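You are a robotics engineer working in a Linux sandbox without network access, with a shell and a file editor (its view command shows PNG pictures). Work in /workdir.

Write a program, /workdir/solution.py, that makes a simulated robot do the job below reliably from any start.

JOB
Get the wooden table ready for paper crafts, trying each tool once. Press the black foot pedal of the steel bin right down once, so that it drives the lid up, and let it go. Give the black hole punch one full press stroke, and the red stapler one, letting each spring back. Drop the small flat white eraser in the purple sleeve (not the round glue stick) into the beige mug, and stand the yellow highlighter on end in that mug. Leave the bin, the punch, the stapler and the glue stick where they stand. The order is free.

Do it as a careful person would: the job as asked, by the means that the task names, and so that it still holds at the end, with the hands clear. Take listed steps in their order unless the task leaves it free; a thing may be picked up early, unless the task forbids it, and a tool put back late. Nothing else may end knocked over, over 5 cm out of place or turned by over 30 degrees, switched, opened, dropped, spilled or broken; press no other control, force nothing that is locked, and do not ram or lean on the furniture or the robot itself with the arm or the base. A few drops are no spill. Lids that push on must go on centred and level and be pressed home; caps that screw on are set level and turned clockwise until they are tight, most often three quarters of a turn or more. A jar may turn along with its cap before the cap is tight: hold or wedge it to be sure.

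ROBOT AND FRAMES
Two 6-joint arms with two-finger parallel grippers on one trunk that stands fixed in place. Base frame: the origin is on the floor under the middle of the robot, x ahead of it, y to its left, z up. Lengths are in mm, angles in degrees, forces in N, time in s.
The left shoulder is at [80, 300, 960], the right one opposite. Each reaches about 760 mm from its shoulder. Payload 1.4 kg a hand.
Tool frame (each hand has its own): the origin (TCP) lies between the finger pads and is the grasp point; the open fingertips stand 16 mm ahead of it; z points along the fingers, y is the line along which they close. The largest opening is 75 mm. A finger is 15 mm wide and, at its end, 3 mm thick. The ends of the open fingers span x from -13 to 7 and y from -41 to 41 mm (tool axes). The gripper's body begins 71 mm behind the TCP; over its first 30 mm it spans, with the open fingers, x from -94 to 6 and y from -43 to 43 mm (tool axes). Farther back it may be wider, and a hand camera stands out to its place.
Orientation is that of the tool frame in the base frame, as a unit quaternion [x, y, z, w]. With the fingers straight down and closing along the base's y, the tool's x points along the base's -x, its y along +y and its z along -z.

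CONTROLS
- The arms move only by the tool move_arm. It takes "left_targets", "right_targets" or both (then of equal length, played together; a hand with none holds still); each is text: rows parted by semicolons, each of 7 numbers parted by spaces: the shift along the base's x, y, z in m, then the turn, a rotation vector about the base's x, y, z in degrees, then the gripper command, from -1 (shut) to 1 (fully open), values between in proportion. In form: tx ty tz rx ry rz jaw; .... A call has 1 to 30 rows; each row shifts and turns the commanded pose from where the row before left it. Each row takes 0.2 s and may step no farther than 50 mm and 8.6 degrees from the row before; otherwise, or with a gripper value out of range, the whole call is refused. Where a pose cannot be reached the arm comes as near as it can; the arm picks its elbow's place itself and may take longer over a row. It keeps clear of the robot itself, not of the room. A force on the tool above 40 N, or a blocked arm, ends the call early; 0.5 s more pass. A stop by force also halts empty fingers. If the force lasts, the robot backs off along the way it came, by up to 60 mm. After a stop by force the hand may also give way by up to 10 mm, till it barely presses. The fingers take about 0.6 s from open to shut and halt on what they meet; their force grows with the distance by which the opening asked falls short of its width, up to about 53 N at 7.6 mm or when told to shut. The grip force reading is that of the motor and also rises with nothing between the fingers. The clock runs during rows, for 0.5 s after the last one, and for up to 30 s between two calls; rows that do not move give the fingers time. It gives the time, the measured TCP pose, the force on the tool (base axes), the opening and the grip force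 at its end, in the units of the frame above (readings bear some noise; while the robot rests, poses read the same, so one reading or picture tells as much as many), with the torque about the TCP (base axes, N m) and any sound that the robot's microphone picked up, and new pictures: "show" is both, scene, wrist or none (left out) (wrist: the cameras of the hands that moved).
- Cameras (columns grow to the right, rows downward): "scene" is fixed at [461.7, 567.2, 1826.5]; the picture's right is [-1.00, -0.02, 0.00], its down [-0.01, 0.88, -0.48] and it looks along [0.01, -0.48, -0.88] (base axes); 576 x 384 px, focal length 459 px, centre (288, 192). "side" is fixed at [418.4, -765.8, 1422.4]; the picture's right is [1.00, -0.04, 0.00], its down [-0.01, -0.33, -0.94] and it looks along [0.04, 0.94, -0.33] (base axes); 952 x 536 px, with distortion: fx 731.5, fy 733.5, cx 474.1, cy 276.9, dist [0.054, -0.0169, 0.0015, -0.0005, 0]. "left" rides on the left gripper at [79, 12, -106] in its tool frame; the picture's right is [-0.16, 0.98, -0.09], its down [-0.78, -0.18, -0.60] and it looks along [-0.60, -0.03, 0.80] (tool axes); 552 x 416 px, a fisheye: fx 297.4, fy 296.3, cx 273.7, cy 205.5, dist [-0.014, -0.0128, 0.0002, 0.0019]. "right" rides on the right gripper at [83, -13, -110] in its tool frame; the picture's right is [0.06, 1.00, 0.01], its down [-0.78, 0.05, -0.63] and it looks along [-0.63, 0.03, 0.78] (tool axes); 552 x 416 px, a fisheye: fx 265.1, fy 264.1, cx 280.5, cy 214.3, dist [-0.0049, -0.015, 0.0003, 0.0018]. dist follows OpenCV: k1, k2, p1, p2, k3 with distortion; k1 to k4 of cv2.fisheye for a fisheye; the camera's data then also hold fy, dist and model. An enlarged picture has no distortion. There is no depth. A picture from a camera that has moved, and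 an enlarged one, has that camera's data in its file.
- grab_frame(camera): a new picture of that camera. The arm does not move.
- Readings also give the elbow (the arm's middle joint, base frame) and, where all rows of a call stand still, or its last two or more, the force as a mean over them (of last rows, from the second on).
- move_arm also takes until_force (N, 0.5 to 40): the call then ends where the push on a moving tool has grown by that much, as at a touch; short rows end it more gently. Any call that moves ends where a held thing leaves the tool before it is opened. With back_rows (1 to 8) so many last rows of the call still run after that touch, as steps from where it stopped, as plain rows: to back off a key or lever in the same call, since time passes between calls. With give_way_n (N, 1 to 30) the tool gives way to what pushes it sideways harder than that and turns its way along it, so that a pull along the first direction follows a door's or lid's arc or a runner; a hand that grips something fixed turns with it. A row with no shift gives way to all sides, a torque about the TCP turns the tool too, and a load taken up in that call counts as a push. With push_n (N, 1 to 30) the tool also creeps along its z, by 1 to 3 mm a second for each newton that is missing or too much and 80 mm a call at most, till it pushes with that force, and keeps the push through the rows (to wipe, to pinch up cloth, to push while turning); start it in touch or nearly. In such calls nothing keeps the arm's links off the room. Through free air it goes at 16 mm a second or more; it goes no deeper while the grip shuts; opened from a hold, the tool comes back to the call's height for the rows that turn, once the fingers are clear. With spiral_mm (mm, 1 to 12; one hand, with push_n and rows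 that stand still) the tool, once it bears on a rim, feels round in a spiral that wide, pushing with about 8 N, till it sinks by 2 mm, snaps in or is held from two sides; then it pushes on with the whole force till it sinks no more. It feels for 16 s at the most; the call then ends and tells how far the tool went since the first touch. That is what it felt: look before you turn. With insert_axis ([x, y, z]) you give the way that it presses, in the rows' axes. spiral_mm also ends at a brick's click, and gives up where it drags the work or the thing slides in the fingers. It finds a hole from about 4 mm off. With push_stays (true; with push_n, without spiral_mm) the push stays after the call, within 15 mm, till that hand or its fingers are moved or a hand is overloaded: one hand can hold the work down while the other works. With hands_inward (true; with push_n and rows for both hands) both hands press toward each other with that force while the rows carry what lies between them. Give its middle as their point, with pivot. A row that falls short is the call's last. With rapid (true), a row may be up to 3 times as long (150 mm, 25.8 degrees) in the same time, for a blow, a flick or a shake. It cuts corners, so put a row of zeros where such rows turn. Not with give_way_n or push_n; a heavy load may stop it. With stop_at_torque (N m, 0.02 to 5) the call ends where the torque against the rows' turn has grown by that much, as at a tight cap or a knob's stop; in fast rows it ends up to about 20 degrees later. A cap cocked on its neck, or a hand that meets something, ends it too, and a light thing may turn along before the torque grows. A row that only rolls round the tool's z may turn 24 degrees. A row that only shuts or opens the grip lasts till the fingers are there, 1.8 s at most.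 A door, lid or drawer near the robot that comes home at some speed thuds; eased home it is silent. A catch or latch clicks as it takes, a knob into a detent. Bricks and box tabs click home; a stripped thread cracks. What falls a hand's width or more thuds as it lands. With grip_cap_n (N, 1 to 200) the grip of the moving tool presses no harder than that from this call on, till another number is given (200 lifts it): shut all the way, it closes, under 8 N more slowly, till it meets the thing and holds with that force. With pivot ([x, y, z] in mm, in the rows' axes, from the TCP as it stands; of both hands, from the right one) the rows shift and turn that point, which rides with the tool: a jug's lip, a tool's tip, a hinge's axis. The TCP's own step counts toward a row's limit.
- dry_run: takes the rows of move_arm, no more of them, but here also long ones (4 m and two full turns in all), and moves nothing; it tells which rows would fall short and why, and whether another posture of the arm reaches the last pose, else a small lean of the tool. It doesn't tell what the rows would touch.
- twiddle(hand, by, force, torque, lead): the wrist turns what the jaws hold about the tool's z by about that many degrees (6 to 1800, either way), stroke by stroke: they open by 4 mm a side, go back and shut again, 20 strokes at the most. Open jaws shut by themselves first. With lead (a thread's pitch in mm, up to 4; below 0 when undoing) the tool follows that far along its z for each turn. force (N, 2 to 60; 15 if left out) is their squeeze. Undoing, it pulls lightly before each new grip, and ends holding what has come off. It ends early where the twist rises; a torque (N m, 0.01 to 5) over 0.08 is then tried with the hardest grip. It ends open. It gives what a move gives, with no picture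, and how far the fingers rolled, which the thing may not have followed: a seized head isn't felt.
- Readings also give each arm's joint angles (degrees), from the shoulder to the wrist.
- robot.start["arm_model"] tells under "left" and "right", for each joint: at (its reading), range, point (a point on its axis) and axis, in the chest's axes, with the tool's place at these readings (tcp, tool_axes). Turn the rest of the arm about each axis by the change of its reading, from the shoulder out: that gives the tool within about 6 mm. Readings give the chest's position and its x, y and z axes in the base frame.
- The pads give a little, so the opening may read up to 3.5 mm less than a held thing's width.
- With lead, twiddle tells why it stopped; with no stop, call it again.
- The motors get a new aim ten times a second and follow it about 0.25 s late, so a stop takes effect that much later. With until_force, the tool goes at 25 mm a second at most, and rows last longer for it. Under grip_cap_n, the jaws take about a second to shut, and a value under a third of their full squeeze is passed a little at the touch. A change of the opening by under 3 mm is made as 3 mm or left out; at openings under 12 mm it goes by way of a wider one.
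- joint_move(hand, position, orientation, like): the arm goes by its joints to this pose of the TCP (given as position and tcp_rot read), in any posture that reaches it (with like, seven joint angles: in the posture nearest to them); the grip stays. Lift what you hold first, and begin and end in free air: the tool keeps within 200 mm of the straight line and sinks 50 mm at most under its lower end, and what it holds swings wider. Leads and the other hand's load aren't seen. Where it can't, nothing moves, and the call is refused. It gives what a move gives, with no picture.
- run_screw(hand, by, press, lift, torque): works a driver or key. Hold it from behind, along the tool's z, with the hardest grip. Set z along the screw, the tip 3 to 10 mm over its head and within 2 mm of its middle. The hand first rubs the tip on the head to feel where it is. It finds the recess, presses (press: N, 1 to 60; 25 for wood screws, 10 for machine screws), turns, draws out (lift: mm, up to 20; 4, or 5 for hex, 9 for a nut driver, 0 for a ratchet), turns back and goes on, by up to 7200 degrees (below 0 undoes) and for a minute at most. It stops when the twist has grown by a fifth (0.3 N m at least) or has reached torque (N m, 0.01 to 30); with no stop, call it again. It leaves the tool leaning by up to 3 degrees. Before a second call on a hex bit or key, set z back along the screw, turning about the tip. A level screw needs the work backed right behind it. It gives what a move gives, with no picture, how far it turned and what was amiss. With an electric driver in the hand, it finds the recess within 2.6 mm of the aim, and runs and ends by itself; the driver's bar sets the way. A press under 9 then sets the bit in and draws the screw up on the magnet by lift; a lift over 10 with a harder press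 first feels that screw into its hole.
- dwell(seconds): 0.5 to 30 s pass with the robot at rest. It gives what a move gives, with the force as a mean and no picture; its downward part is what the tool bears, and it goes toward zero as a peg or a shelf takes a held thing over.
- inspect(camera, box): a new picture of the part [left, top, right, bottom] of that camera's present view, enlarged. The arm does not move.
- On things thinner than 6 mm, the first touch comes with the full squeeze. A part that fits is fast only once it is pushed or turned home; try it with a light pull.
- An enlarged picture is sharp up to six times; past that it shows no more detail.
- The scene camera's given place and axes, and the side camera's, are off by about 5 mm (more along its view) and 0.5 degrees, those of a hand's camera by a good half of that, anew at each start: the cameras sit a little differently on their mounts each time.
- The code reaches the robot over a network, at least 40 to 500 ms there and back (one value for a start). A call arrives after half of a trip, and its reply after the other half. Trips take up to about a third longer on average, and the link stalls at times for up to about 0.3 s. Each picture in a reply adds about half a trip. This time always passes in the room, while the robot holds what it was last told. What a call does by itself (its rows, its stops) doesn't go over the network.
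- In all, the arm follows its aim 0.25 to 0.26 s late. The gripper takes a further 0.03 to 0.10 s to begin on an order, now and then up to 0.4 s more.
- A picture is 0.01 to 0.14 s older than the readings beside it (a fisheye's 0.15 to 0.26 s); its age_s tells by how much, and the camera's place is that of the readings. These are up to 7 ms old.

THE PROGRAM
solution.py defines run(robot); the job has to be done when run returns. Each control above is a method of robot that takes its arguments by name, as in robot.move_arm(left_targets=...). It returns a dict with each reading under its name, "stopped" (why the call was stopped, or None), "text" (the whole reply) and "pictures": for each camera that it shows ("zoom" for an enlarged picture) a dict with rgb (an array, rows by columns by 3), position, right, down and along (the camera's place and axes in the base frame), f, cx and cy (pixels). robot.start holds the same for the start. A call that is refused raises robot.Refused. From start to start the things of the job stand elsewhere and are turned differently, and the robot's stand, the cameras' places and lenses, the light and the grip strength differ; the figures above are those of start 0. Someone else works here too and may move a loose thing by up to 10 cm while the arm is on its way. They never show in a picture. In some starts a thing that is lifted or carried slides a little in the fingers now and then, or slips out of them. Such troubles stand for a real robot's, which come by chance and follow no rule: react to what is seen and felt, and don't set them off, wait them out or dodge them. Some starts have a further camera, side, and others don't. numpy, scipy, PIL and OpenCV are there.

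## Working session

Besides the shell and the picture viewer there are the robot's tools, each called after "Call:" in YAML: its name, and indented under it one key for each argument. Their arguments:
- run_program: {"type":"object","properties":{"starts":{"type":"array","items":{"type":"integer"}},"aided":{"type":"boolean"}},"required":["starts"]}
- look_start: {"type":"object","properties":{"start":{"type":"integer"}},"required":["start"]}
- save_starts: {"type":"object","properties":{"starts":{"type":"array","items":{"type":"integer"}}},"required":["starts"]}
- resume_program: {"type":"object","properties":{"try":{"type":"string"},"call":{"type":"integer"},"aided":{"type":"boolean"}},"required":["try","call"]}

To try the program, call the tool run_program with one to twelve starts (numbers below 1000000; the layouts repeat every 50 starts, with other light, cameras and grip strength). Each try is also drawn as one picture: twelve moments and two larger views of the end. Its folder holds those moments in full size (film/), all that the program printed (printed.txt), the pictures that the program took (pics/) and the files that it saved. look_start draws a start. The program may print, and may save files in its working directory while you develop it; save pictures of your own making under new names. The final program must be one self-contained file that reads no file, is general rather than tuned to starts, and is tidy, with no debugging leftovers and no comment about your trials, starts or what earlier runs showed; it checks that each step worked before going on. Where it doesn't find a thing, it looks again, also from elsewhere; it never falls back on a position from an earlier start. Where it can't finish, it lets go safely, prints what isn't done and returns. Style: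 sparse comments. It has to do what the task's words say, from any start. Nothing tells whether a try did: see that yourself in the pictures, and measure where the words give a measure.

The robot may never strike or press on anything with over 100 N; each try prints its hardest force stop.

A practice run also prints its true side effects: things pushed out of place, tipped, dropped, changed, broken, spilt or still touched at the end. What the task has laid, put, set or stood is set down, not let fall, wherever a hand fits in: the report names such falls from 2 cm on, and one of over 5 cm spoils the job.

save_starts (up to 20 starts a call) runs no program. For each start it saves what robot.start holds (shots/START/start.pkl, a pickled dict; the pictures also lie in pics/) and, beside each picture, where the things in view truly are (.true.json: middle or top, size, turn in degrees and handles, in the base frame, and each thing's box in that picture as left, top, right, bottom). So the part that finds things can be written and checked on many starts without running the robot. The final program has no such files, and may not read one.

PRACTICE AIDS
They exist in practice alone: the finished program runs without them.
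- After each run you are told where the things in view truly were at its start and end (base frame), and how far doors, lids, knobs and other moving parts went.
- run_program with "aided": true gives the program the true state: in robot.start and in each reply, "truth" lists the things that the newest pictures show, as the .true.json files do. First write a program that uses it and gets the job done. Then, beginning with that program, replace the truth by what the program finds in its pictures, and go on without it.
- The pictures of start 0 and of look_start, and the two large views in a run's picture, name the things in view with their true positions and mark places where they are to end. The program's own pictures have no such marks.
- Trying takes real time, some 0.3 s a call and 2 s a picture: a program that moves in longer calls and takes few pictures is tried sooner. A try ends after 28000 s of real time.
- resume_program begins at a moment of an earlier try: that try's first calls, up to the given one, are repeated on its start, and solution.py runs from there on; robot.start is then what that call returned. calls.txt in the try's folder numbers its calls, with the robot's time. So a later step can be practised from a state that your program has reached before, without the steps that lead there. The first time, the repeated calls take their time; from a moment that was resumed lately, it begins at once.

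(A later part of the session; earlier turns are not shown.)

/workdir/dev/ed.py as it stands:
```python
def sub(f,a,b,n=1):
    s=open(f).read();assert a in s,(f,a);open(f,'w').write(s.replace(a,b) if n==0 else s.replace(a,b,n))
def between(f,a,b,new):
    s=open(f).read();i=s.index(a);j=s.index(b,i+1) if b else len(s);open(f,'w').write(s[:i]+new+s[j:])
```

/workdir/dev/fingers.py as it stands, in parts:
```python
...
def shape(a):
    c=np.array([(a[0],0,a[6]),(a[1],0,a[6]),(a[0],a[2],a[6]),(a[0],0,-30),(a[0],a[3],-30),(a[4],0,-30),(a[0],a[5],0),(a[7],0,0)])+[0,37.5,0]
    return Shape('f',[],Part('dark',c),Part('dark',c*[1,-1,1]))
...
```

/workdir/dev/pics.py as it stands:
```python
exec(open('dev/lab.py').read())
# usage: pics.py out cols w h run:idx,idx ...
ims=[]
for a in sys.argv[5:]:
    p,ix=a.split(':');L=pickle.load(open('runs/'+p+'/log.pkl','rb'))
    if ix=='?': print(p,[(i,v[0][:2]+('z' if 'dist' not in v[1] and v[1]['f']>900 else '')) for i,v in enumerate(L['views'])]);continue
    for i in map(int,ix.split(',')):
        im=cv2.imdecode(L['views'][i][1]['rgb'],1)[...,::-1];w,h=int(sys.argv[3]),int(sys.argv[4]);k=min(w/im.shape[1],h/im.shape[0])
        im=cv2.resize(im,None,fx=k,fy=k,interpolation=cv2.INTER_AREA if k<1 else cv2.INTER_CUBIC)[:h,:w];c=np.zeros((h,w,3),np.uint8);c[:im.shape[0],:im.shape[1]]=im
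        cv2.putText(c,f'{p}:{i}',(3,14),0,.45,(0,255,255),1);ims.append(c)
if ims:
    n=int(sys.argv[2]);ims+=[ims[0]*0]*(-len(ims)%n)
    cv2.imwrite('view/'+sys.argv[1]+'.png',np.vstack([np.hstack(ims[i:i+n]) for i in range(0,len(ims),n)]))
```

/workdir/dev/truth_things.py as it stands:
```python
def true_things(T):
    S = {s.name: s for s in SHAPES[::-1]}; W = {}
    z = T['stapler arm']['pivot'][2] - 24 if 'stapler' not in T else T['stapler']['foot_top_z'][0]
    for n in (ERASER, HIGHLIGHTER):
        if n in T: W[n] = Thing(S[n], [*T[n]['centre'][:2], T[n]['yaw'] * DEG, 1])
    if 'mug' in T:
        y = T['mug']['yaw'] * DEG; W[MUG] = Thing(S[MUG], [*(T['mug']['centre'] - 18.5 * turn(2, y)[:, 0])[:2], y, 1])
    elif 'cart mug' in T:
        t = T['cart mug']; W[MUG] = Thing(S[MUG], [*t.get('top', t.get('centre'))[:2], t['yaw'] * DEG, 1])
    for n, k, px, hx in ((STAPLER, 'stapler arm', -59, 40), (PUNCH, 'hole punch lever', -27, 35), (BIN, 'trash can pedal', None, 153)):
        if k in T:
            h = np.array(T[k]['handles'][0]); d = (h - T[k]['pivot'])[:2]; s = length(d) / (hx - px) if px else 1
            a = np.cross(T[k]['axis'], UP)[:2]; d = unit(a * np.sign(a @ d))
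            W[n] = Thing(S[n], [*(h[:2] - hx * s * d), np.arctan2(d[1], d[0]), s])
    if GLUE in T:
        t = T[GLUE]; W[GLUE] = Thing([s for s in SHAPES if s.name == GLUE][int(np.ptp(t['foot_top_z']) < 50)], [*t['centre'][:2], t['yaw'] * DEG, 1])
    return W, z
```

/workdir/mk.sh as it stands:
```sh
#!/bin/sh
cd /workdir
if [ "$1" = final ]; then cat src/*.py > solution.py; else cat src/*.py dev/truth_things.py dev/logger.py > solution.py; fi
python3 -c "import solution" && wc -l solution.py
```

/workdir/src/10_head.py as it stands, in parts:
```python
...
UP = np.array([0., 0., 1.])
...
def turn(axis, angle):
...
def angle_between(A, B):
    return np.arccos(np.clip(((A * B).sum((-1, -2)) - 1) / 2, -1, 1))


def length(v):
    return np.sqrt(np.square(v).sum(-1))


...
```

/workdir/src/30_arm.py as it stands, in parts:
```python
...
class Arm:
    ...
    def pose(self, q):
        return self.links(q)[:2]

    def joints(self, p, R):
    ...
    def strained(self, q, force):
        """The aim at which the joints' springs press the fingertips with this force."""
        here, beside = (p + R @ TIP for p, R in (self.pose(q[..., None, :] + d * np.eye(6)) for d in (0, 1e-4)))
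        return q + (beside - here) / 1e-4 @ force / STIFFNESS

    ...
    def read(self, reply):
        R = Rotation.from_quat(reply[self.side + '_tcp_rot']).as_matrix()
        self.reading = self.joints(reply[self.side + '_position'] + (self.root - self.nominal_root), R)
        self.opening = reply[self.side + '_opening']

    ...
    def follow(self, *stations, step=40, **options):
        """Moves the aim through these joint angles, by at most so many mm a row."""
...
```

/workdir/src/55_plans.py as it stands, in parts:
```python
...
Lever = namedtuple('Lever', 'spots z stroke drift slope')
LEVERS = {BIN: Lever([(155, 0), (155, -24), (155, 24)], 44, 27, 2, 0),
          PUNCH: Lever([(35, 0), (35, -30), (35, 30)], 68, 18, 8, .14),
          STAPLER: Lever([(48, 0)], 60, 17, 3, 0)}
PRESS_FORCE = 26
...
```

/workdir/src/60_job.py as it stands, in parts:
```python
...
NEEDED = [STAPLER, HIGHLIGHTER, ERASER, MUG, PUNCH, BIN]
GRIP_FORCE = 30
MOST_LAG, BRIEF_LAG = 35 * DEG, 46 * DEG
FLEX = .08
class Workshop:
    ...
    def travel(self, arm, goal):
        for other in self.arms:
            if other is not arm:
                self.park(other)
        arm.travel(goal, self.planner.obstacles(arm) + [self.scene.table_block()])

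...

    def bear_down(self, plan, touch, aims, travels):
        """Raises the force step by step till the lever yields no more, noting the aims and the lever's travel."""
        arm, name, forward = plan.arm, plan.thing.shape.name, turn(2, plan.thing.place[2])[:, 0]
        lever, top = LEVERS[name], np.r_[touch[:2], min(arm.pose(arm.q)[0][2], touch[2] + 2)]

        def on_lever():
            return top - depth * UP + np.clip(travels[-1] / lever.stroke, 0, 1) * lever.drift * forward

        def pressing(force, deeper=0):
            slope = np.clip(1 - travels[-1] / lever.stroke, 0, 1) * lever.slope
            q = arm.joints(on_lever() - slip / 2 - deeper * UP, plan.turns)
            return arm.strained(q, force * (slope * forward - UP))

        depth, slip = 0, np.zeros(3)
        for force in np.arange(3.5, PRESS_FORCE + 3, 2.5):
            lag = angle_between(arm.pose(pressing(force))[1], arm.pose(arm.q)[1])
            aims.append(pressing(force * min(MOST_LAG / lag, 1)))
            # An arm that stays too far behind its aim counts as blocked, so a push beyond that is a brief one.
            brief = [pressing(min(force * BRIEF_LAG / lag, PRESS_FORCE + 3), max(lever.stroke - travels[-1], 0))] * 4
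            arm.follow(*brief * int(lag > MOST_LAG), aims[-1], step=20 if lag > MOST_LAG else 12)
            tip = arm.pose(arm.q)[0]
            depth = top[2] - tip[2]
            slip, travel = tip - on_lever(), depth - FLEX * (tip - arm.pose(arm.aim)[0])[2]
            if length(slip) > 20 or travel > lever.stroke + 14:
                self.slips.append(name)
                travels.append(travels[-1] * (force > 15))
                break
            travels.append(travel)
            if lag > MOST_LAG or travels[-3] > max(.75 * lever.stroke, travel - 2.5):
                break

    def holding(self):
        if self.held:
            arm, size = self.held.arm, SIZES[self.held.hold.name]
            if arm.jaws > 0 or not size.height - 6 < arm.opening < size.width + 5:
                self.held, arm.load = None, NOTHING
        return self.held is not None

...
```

View /workdir/view/a.png

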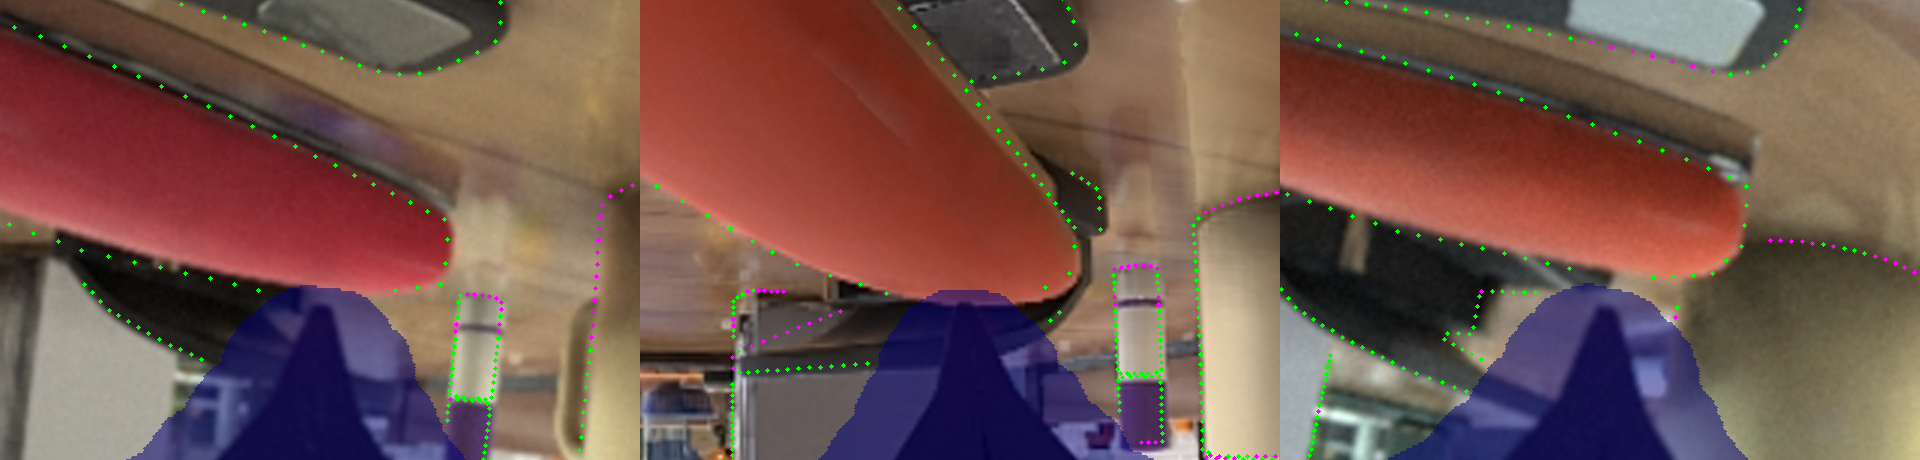

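```bash
cd /workdir && python3 - <<'E'
exec(open('/workdir/dev/ed.py').read())
f='src/55_plans.py'
sub(f,"STAPLER: Lever([(48, 0)], 60, 17, 3, 0)","STAPLER: Lever([(33, 0)], 60, 15, 4, 0)")
sub(f,"[(35, 0), (35, -30), (35, 30)], 68, 18, 8,","[(33, 0), (33, -30), (33, 30)], 67, 17, 8,")
f='src/60_job.py'
between(f,"    def bear_down","    def holding",'''    def bear_down(self, plan, touch, aims, travels):
        """Raises the force step by step till the lever yields no more, noting the aims and the lever's travel."""
        arm, name, forward = plan.arm, plan.thing.shape.name, turn(2, plan.thing.place[2])[:, 0]
        lever, top = LEVERS[name], np.r_[touch[:2], min(arm.pose(arm.q)[0][2], touch[2] + 2)]

        def pressing(force, deeper=0):
            q = arm.joints(arm.pose(arm.q)[0] - 1.5 * slip - deeper * UP, plan.turns)
            return arm.strained(q, force * (left * lever.slope * forward - UP))

        left, slip = 1, (arm.pose(arm.q)[0] - top) * [1, 1, 0]
        for force in np.arange(3.5, MOST_FORCE, 2.5):
            lag = angle_between(arm.pose(pressing(force))[1], arm.pose(arm.q)[1])
            aims.append(pressing(force * min(MOST_LAG / lag, 1)))
            if lag > MOST_LAG:
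                # An arm that stays farther behind its aim counts as blocked, so the last push is a brief one.
                peak = pressing(min(force * BRIEF_LAG / lag, force * (1.05 + left), MOST_FORCE), left * lever.stroke)
                arm.follow(peak, peak, peak, peak, aims[-1], step=20)
            else:
                arm.follow(aims[-1], step=12)
            moved = arm.pose(arm.q + FLEX * (arm.q - arm.aim))[0] - top
            left = np.clip(1 + moved[2] / lever.stroke, 0, 1)
            slip = moved * [1, 1, 0] - (1 - left) * lever.drift * forward
            if length(slip) > 8 + force / 8 or -moved[2] > lever.stroke + 14:
                self.slips.append(name)
                travels.append(travels[-1] * (force > 15))
                break
            travels.append(-moved[2])
            if lag > MOST_LAG or travels[-3] > max(.75 * lever.stroke, travels[-1] - 2.5):
                break

''')
sub(f,"GRIP_FORCE = 30","GRIP_FORCE, MOST_FORCE = 30, 29")
E
sed -n '/in place eraser False/,+32p' runs/016_start22/notes.txt | grep -v shows | cut -c1-170 | head -36; grep "truth eraser" runs/016_start22/notes.txt | head -3; python3 dev/pics.py a 4 480 360 016_start22:20,016_start22:21,016_start22:23,016_start22:24,016_start1:25,016_start1:26,016_start1:27,016_start1:28
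```

```text
[86|19] in place eraser False {'sta': 3, 'hig': 2, 'mug': 3, 'hol': 1, 'bin': 2, 'glu': 3, 'nap': 3, 'era': 2} err(-3,-1,1,1)
[90|21] in place eraser True {'sta': 0, 'hig': 1, 'mug': 2, 'hol': 0, 'bin': 1, 'glu': 2, 'nap': 2, 'era': 1} err(-3,-1,0,1)
[90|21] plan eraser left cost 117 tilt 32 bank 25 -20 True [-27.1  57.4  40.3  51.3   6.7  42.7]
[91|21]    at [ 4.4  4.6 31.1] rot 1 lag 1 aimz -10 open 49.9 [1.8, -1.6, 2.7] 
[92|21]    at [0.1 0.9 6.4] rot 1 lag 1 aimz -18 open 49.9 [5.7, -3.8, 9.3] 
[93|21]    at [0.3 0.8 6. ] rot 1 lag 1 aimz -23 open 49.9 [-6.2, 2.8, 6.5] 
[95|22]       truth eraser [610.0, 78.0, 900.0] -> [637.0, 83.0, 900.0] 108.0 0
[95|22]    at [-5.6 -5.1  0. ] rot 3 lag 3 aimz -17 open 0.0 [0.4, -0.9, 2.5] 
[96|22]       truth eraser [637.0, 83.0, 900.0] -> [641.0, 84.0, 900.0] 105.0 0
[96|22]    at [ -5.4 -18.3   7.4] rot 5 lag 5 aimz -24 open 49.9 [-1.7, 1.4, 1.8] 
[97|22]    at [12.7  9.1 45.5] rot 1 lag 1 aimz 12 open 50.2 [9.6, -5.6, 0.6] 
[97|22] TROUBLE the eraser is not in the hand
[110|29] find eraser [638.3  83.    1.8   1. ] err(-3,-1,0,-1)
[114|31] in place eraser True {'sta': 0, 'hig': 1, 'mug': 2, 'hol': 1, 'bin': 1, 'glu': 2, 'nap': 2, 'era': 1} err(-3,-1,0,-1)
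[114|31] plan eraser left cost 179 tilt 40 bank 35 -20 True [-27.2  55.5  48.3  38.2  12.1  49. ]
[115|31]    at [ 2.7  7.2 30.3] rot 1 lag 1 aimz -10 open 50.2 [4.5, -3.3, 3.4] 
[116|31]    at [-0.   3.   8.5] rot 1 lag 1 aimz -20 open 50.2 [0.3, -2.3, 6.3] 
[117|31]    at [-0.2  2.3  8.1] rot 1 lag 1 aimz -25 open 50.2 [-9.4, 3.4, 4.2] 
[118|31]    at [-2.5 -0.4  8.5] rot 1 lag 1 aimz -25 open 50.2 [-1.6, -0.9, 2.6] 
[119|31]    at [-2.9 -2.3  8.4] rot 2 lag 2 aimz -25 open 50.2 [0.7, -1.6, 7.1] 
[121|32]       truth eraser [641.0, 84.0, 900.0] -> [662.0, 89.0, 900.0] 103.0 0
[121|32]    at [-0.4 -9.7 -0.9] rot 2 lag 2 aimz -16 open 0.0 [-2.9, 0.9, 1.5] 
[122|32]       truth eraser [662.0, 89.0, 900.0] -> [670.0, 92.0, 900.0] 96.0 0
[122|32]    at [  0.8 -20.5   9. ] rot 5 lag 5 aimz -26 open 50.2 [0.4, 0.6, 1.6] 
[123|32]    at [11.7 15.7 46.2] rot 1 lag 1 aimz 10 open 50.2 [6.0, -2.8, -0.5] 
[123|32] TROUBLE the eraser is not in the hand
[82|16]       truth eraser [548.0, 45.0, 900.0] -> [555.0, 48.0, 900.0] 128.0 0
[83|16]       truth eraser [555.0, 48.0, 900.0] -> [610.0, 78.0, 900.0] 116.0 0
[95|22]       truth eraser [610.0, 78.0, 900.0] -> [637.0, 83.0, 900.0] 108.0 0Traceback (most recent call last):
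  File "/workdir/dev/pics.py", line 5, in <module>
    p,ix=a.split(':');L=pickle.load(open('runs/'+p+'/log.pkl','rb'))
    ^^^^
ValueError: too many values to unpack (expected 2)
```

View /workdir/view/a.png

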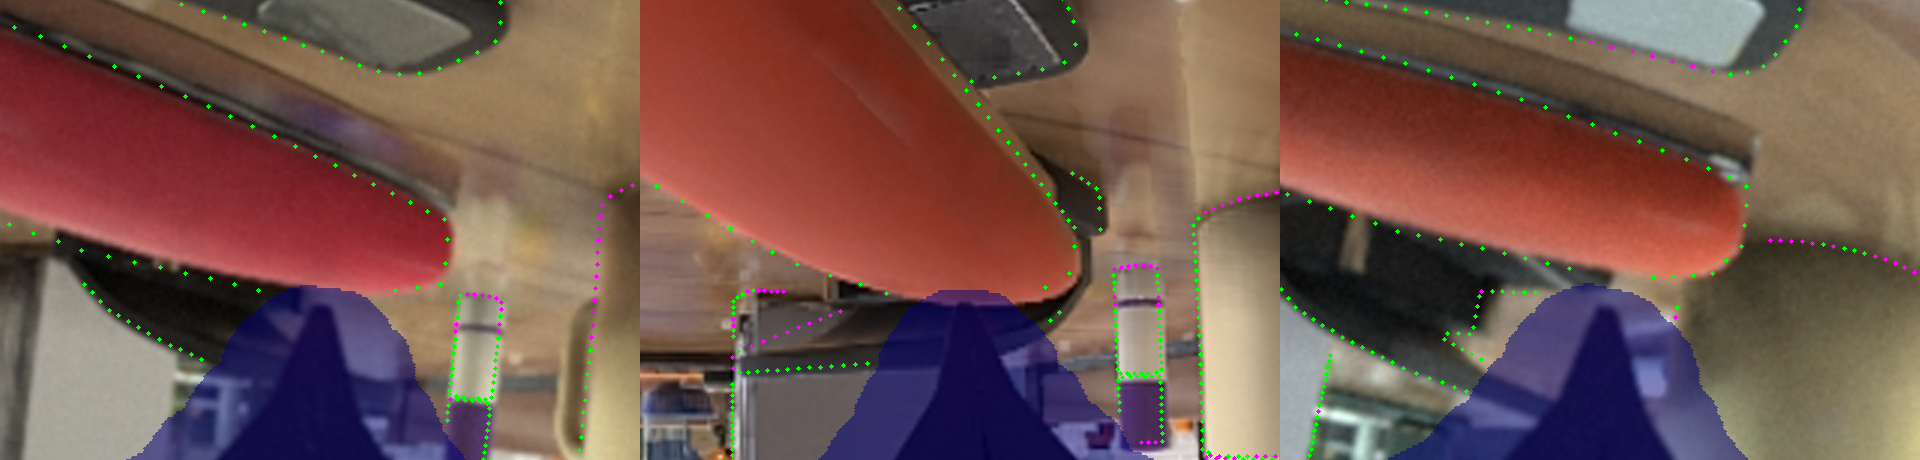

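```bash
cd /workdir && ./mk.sh && wc -l src/*.py && cat src/60_job.py src/70_run.py
```

```text
1509 solution.py
   75 src/10_head.py
   80 src/20_shapes.py
  199 src/30_arm.py
  152 src/40_view.py
  333 src/50_scene.py
  209 src/55_plans.py
  340 src/60_job.py
   23 src/70_run.py
 1411 total
# The job.

NEEDED = [STAPLER, HIGHLIGHTER, ERASER, MUG, PUNCH, BIN]
GRIP_FORCE, MOST_FORCE = 30, 29
MOST_LAG, BRIEF_LAG = 35 * DEG, 46 * DEG
FLEX = .08


class Workshop:
    def __init__(self, robot):
        self.robot = robot
        self.arms = [Arm(robot, side) for side in ('left', 'right')]
        self.scene = Scene(self.arms)
        self.planner = Planner(self.scene)
        self.fixed = [camera for camera in ('scene', 'side') if camera in robot.start['pictures']]
        self.random = np.random.default_rng(0)
        self.held, self.slips = None, []
        for arm in self.arms:
            self.scene.add_view(arm.side, robot.start['pictures'][arm.side])
        self.scene.forget_views()

    def travel(self, arm, goal):
        for other in self.arms:
            if other is not arm:
                self.park(other)
        arm.travel(goal, self.planner.obstacles(arm) + [self.scene.table_block()])

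    def park(self, arm):
        if length(arm.command - PARKED) > .01:
            arm.travel(PARKED + arm.offsets, self.planner.obstacles(arm) + [self.scene.table_block()])

    # Looking.

    def picture(self, camera):
        view = self.scene.add_view(camera, self.robot.grab_frame(camera=camera)['pictures'][camera])
        self.scene.fit([view], self.scene.things.values())
        return view

    def close_ups(self, point, radius):
        views = []
        for camera in self.fixed:
            whole = View(self.robot.start['pictures'][camera], None)
            size, pixel = np.array([whole.width, whole.height]), whole.project(point)
            if (pixel > 0).all() and (pixel < size).all():
                half = np.minimum(radius / whole.grain(point) * size / whole.height, size / 2)
                centre = np.clip(pixel, half, size - half)
                reply = self.robot.inspect(camera=camera, box=np.r_[centre - half, centre + half].astype(int).tolist())
                views.append(self.scene.add_view(camera, reply['pictures']['zoom']))
        self.scene.fit(views, self.scene.things.values())
        return views

    def viewpoint(self, arm, point, steep):
        """A free posture in which the hand's camera looks past the fingers at the point, from a new side."""
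        q = self.random.uniform(LOWEST + 6 * DEG, HIGHEST - 6 * DEG, (60000, 6)) * [0, 1, 1, 1, .7, 1]
        sights = self.random.uniform([-.34, -.5, .9], [-.24, .5, .9], (len(q), 3)) if steep else np.array([[-.42, 0, .9]])
        p, R = arm.pose(q)
        eye, ahead = p + R @ arm.camera, (R @ unit(sights)[..., None])[..., 0]
        distance = (eye[:, 2] - point[2]) / np.maximum(-ahead[:, 2], .01)
        met, wanted = eye + distance[:, None] * ahead - arm.root, point - arm.root
        q[:, 0] = np.arctan2(wanted[1], wanted[0]) - np.arctan2(met[:, 1], met[:, 0])
        cost = distance / 200 + 3 * ahead[:, 2] + 10 * steep * length(ahead[:, :2]) + .25 * length(q - arm.aim)
        useful = (abs(length(met[:, :2]) - length(wanted[:2])) < 25) & (distance > 190) & (arm.slack(q) > 4)
        useful &= np.minimum(eye[:, 0], p[:, 0]) > arm.root[0] + 150
        q, cost = q[useful], cost[useful]
        p, R = arm.pose(q)
        for view in self.scene.views:
            cost += 1.5 * np.exp(-(length(p + R @ arm.camera - view.eye) / 120) ** 2)
        roof = self.scene.table_block()._replace(top=self.scene.table + 80)
        cost[arm.room(q, self.planner.obstacles(arm) + [roof], arm.jaws, arm.load) < 40] = np.inf
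        return q[cost.argmin()] if np.isfinite(cost).any() else arm.aim

    def glance(self, arm):
        arm.rest(.6)
        return self.picture(arm.side)

    def look_at(self, arm, point, steep=False):
        self.travel(arm, self.viewpoint(arm, point, steep))
        return self.glance(arm)

    def arms_near(self, point):
        nearest, other = sorted(self.arms, key=lambda arm: length(point - arm.root))
        busy = [arm for arm in self.arms if len(arm.load)]
        return busy or [nearest] + [other] * int(length(point - other.root) < 850)

    def survey(self):
        scene = self.scene
        for arm in self.arms:
            arm.shift(max(1010 - arm.pose(arm.aim)[0][2], 1) * UP, 40)
            arm.follow(PARKED)
        for camera in self.fixed:
            self.picture(camera)
        spots = [place for name in NEEDED[:4] for _, _, place in scene.leads(name, 1)]
        middle = np.r_[np.median(spots or [[500, 0]], axis=0), scene.table]
        leftward = unit(np.cross(UP, middle))
        looks = [(arm, middle) for arm in self.arms_near(middle)]
        looks += [(self.arms_near(middle + d * leftward)[0], middle + d * leftward) for d in (-300, -150, 150)]
        for arm, point in sorted(looks, key=lambda look: look[0].side, reverse=True):
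            self.look_at(arm, point)
        missing = [name for name in NEEDED if not scene.find(name)]
        for name in missing[::-1]:
            self.search(name)
        for name in (GLUE, NAPKINS):
            scene.find(name)
        scene.fit(scene.views, scene.things.values())
        for thing in scene.things.values():
            origin, axes = thing.frame(scene.table)
            self.planner.on_table += [(origin + axes @ corner)[:2] for part in thing.shape.parts for corner in part.corners]

    def search(self, name, near=None):
        """Looks for a thing from more and more places."""
        scene = self.scene
        for attempt in range(7):
            leads = [place for _, _, place in scene.leads(name, 2)]
            if near is not None and attempt < 3:
                place = near[:2]
            elif leads and attempt % 3 < 2:
                place = leads[attempt // 3 % len(leads)]
            else:
                place = self.arms[attempt % 2].root[:2] + 500 * turn(2, self.random.uniform(-.9, .9))[:2, 0]
            point = np.r_[place, scene.table]
            arms = self.arms_near(point)
            self.look_at(arms[attempt % 2 % len(arms)], point)
            if attempt in (0, 3):
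                self.close_ups(point, 200)
            if scene.find(name):
                return True
        return False

    def locate(self, name, near=None):
        if name not in self.scene.things and not self.scene.find(name) and not self.search(name, near):
            raise Trouble(f'the {name} is not to be seen')

    def all_in_place(self, arm, name):
        """Checks from where the hand waits that nothing has been moved, and finds again what has."""
        scene = self.scene
        scene.forget_views()
        self.glance(arm)
        self.picture(self.fixed[0])
        if scene.votes(name) < 1 or min(map(scene.votes, scene.things)) < 0:
            for camera in self.fixed[1:]:
                self.picture(camera)
        in_place = True
        for other, thing in list(scene.things.items()):
            if scene.votes(other) < (other == name):
                del scene.things[other]
                if other == name:
                    self.locate(name, thing.place)
                    in_place = False
                elif scene.find(other):
                    in_place &= length(scene.things[other].place[:2] - thing.place[:2]) < 8
                else:
                    scene.things[other] = thing
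        return in_place

    def still_there(self, arm, name):
        """A last look before the hand acts; a thing that has gone is forgotten."""
        scene = self.scene
        scene.forget_views()
        for camera in [arm.side] + self.fixed:
            scene.add_view(camera, self.robot.grab_frame(camera=camera)['pictures'][camera])
            if scene.votes(name, 8) > 0:
                break
        if scene.votes(name, 8) < 0:
            del scene.things[name]
        scene.forget_views()
        return name in scene.things

    def find_again(self, name, near):
        scene = self.scene
        scene.forget_views()
        self.look_at(self.arms_near(near)[0], np.r_[near[:2], scene.table])
        for camera in self.fixed:
            self.picture(camera)
        return scene.find(name)

    def look_into_mug(self, arm, name):
        scene = self.scene
        scene.forget_views()
        floor = scene.things[MUG].point(scene.table, z=MUG_FLOOR)
        for attempt in range(3):
            views = self.close_ups(floor + 60 * UP, 110) if attempt == 1 else [self.look_at(arm, floor, steep=True)]
            for view in views:
                if scene.shows_in_mug(view, name):
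                    if name == ERASER:
                        self.planner.in_mug = [scene.on_mug_floor(view, name)]
                    return True
        return False

    # Acting.

    def approach(self, name, make_plan, opening=None):
        for _ in range(4):
            self.locate(name)
            plan = make_plan()
            if not np.isfinite(plan.cost):
                raise Trouble(f'no hand can get at the {name}')
            if opening is not None:
                plan.arm.jaws = opening
            self.travel(plan.arm, plan.way(self.scene.table)[0])
            if self.all_in_place(plan.arm, name):
                return plan
        raise Trouble(f'the place of the {name} stays uncertain')

    def press(self, name):
        scene, stroke = self.scene, LEVERS[name].stroke
        plan = self.approach(name, lambda: self.planner.press(name, 7 * self.slips.count(name)), 0)
        arm, way, touch = plan.arm, plan.way(scene.table), plan.goal(scene.table)
        arm.follow(way[1], step=15)
        arm.sink_to(touch + 8 * UP, 0)
        if not self.still_there(arm, name):
            arm.follow(way[0], step=15)
            self.find_again(name, touch)
            raise Trouble(f'the {name} has been moved')
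        arm.slide_to(touch - 3 * UP, 6)
        aims, travels = [way[0], way[1], arm.aim], [0, 0]
        try:
            self.bear_down(plan, touch, aims, travels)
            arm.rest(1)
            arm.follow(*aims[-2:2:-2], *aims[2::-1], step=16)
        except Trouble as trouble:
            print(trouble)
        if travels[-1] < .7 * stroke:
            raise Trouble(f'the {name} went down by only {travels[-1]:.0f} mm')

    def bear_down(self, plan, touch, aims, travels):
        """Raises the force step by step till the lever yields no more, noting the aims and the lever's travel."""
        arm, name, forward = plan.arm, plan.thing.shape.name, turn(2, plan.thing.place[2])[:, 0]
        lever, top = LEVERS[name], np.r_[touch[:2], min(arm.pose(arm.q)[0][2], touch[2] + 2)]

        def pressing(force, deeper=0):
            q = arm.joints(arm.pose(arm.q)[0] - 1.5 * slip - deeper * UP, plan.turns)
            return arm.strained(q, force * (left * lever.slope * forward - UP))

        left, slip = 1, (arm.pose(arm.q)[0] - top) * [1, 1, 0]
        for force in np.arange(3.5, MOST_FORCE, 2.5):
            lag = angle_between(arm.pose(pressing(force))[1], arm.pose(arm.q)[1])
            aims.append(pressing(force * min(MOST_LAG / lag, 1)))
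            if lag > MOST_LAG:
                # An arm that stays farther behind its aim counts as blocked, so the last push is a brief one.
                peak = pressing(min(force * BRIEF_LAG / lag, force * (1.05 + left), MOST_FORCE), left * lever.stroke)
                arm.follow(peak, peak, peak, peak, aims[-1], step=20)
            else:
                arm.follow(aims[-1], step=12)
            moved = arm.pose(arm.q + FLEX * (arm.q - arm.aim))[0] - top
            left = np.clip(1 + moved[2] / lever.stroke, 0, 1)
            slip = moved * [1, 1, 0] - (1 - left) * lever.drift * forward
            if length(slip) > 8 + force / 8 or -moved[2] > lever.stroke + 14:
                self.slips.append(name)
                travels.append(travels[-1] * (force > 15))
                break
            travels.append(-moved[2])
            if lag > MOST_LAG or travels[-3] > max(.75 * lever.stroke, travels[-1] - 2.5):
                break

    def holding(self):
        if self.held:
            arm, size = self.held.arm, SIZES[self.held.hold.name]
            if arm.jaws > 0 or not size.height - 6 < arm.opening < size.width + 5:
                self.held, arm.load = None, NOTHING
        return self.held is not None

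    def take(self, name, detour):
        scene, opening = self.scene, SIZES[name].width + GRASP_PLAY
        plan = self.approach(name, lambda: self.planner.pick(name, detour), opening)
        arm, way = plan.arm, plan.way(scene.table)
        arm.follow(way[1], step=15)
        arm.sink_to(plan.goal(scene.table) - 2 * UP, 5)
        if self.still_there(arm, name):
            del scene.things[name]
            self.held, arm.load = plan, plan.hold.balls()
            arm.grip(0, grip_cap_n=GRIP_FORCE)
            if not self.holding():
                arm.grip(opening)
        arm.follow(*way[-2::-1], step=15)
        if not self.holding():
            raise Trouble(f'the {name} is not in the hand')

    def let_go(self, plan, deeper, into=None):
        arm, name, way = plan.arm, plan.hold.name, plan.way(self.scene.table)
        arm.follow(*way[:-1], step=15)
        arm.sink_to(plan.goal(self.scene.table) - deeper * UP, deeper)
        miss = length(arm.pose(arm.q)[0] - plan.goal(self.scene.table))
        if not into or self.still_there(arm, into) and miss < 25:
            arm.grip(SIZES[name].width + RELEASE_PLAY)
        kept = self.holding()
        arm.follow(*way[-2::-1], step=12)
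        if kept:
            raise Trouble(f'the {name} did not go into the {into}')

    def lay_down(self):
        plan = self.planner.lay(self.held.arm, self.held.hold)
        if not np.isfinite(plan.cost):
            plan = self.held
        self.travel(plan.arm, plan.way(self.scene.table)[0])
        self.let_go(plan, 2)

    def deliver(self):
        """Takes the held thing to the mug; if it has shifted badly in the fingers, it is laid down instead."""
        scene, planner, arm = self.scene, self.planner, self.held.arm
        for _ in range(3):
            plan = self.approach(MUG, lambda: planner.deliver(arm, self.held.hold))
            if not self.holding():
                raise Trouble(f'the {plan.hold.name} has slipped out')
            if plan.hold.name == ERASER:
                return self.let_go(plan, 0, MUG)
            self.close_ups(arm.pose(arm.q)[0] - 40 * UP, 130)
            hold = scene.in_hand(arm, plan.hold)
            if length(hold.balls() - plan.hold.balls()).max() < 8:
                break
            self.held, arm.load = self.held._replace(hold=hold), hold.balls()
            if planner.deliver(arm, hold).cost > plan.cost + 50:
                return self.lay_down()
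        self.let_go(plan, 4, MUG)

    def put_in_mug(self, name):
        scene = self.scene
        self.locate(MUG)
        self.locate(name)
        for attempt in range(8):
            mug = scene.things[MUG].point(scene.table)
            try:
                if not self.holding():
                    self.take(name, 50 + 15 * attempt)
                if self.held.direct:
                    self.deliver()
                else:
                    self.lay_down()
            except Trouble as trouble:
                print(trouble)
            arm = max(self.arms, key=lambda arm: length(arm.command - PARKED))
            hand, lost = arm.pose(arm.q)[0], not self.holding() and name not in scene.things
            if MUG not in scene.things and not self.find_again(MUG, mug):
                self.locate(MUG, mug)
            if lost and length(hand[:2] - scene.things[MUG].place[:2]) < 110 and self.look_into_mug(arm, name):
                return
            if lost and not self.find_again(name, hand):
                self.locate(name, hand)
        raise Trouble(f'the {name} did not get into the mug')


def attempt(robot, tries, step, *arguments):
    for _ in range(tries):
        try:
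            step(*arguments)
            return True
        except (Trouble, robot.Refused) as trouble:
            print(trouble)
    return False


def run(robot):
    shop = Workshop(robot)
    attempt(robot, 2, shop.survey)
    undone = [f'pressing the {name}' for name in LEVERS if not attempt(robot, 3, shop.press, name)]
    for name in (ERASER, HIGHLIGHTER):
        if not attempt(robot, 1, shop.put_in_mug, name):
            undone.append(f'putting the {name} into the mug')
        if shop.holding():
            attempt(robot, 2, shop.lay_down)
    for arm in shop.arms:
        if not attempt(robot, 2, shop.park, arm):
            undone.append(f'taking the {arm.side} hand away')
    print('Not done: ' + ', '.join(undone) if undone else 'Done.')
```

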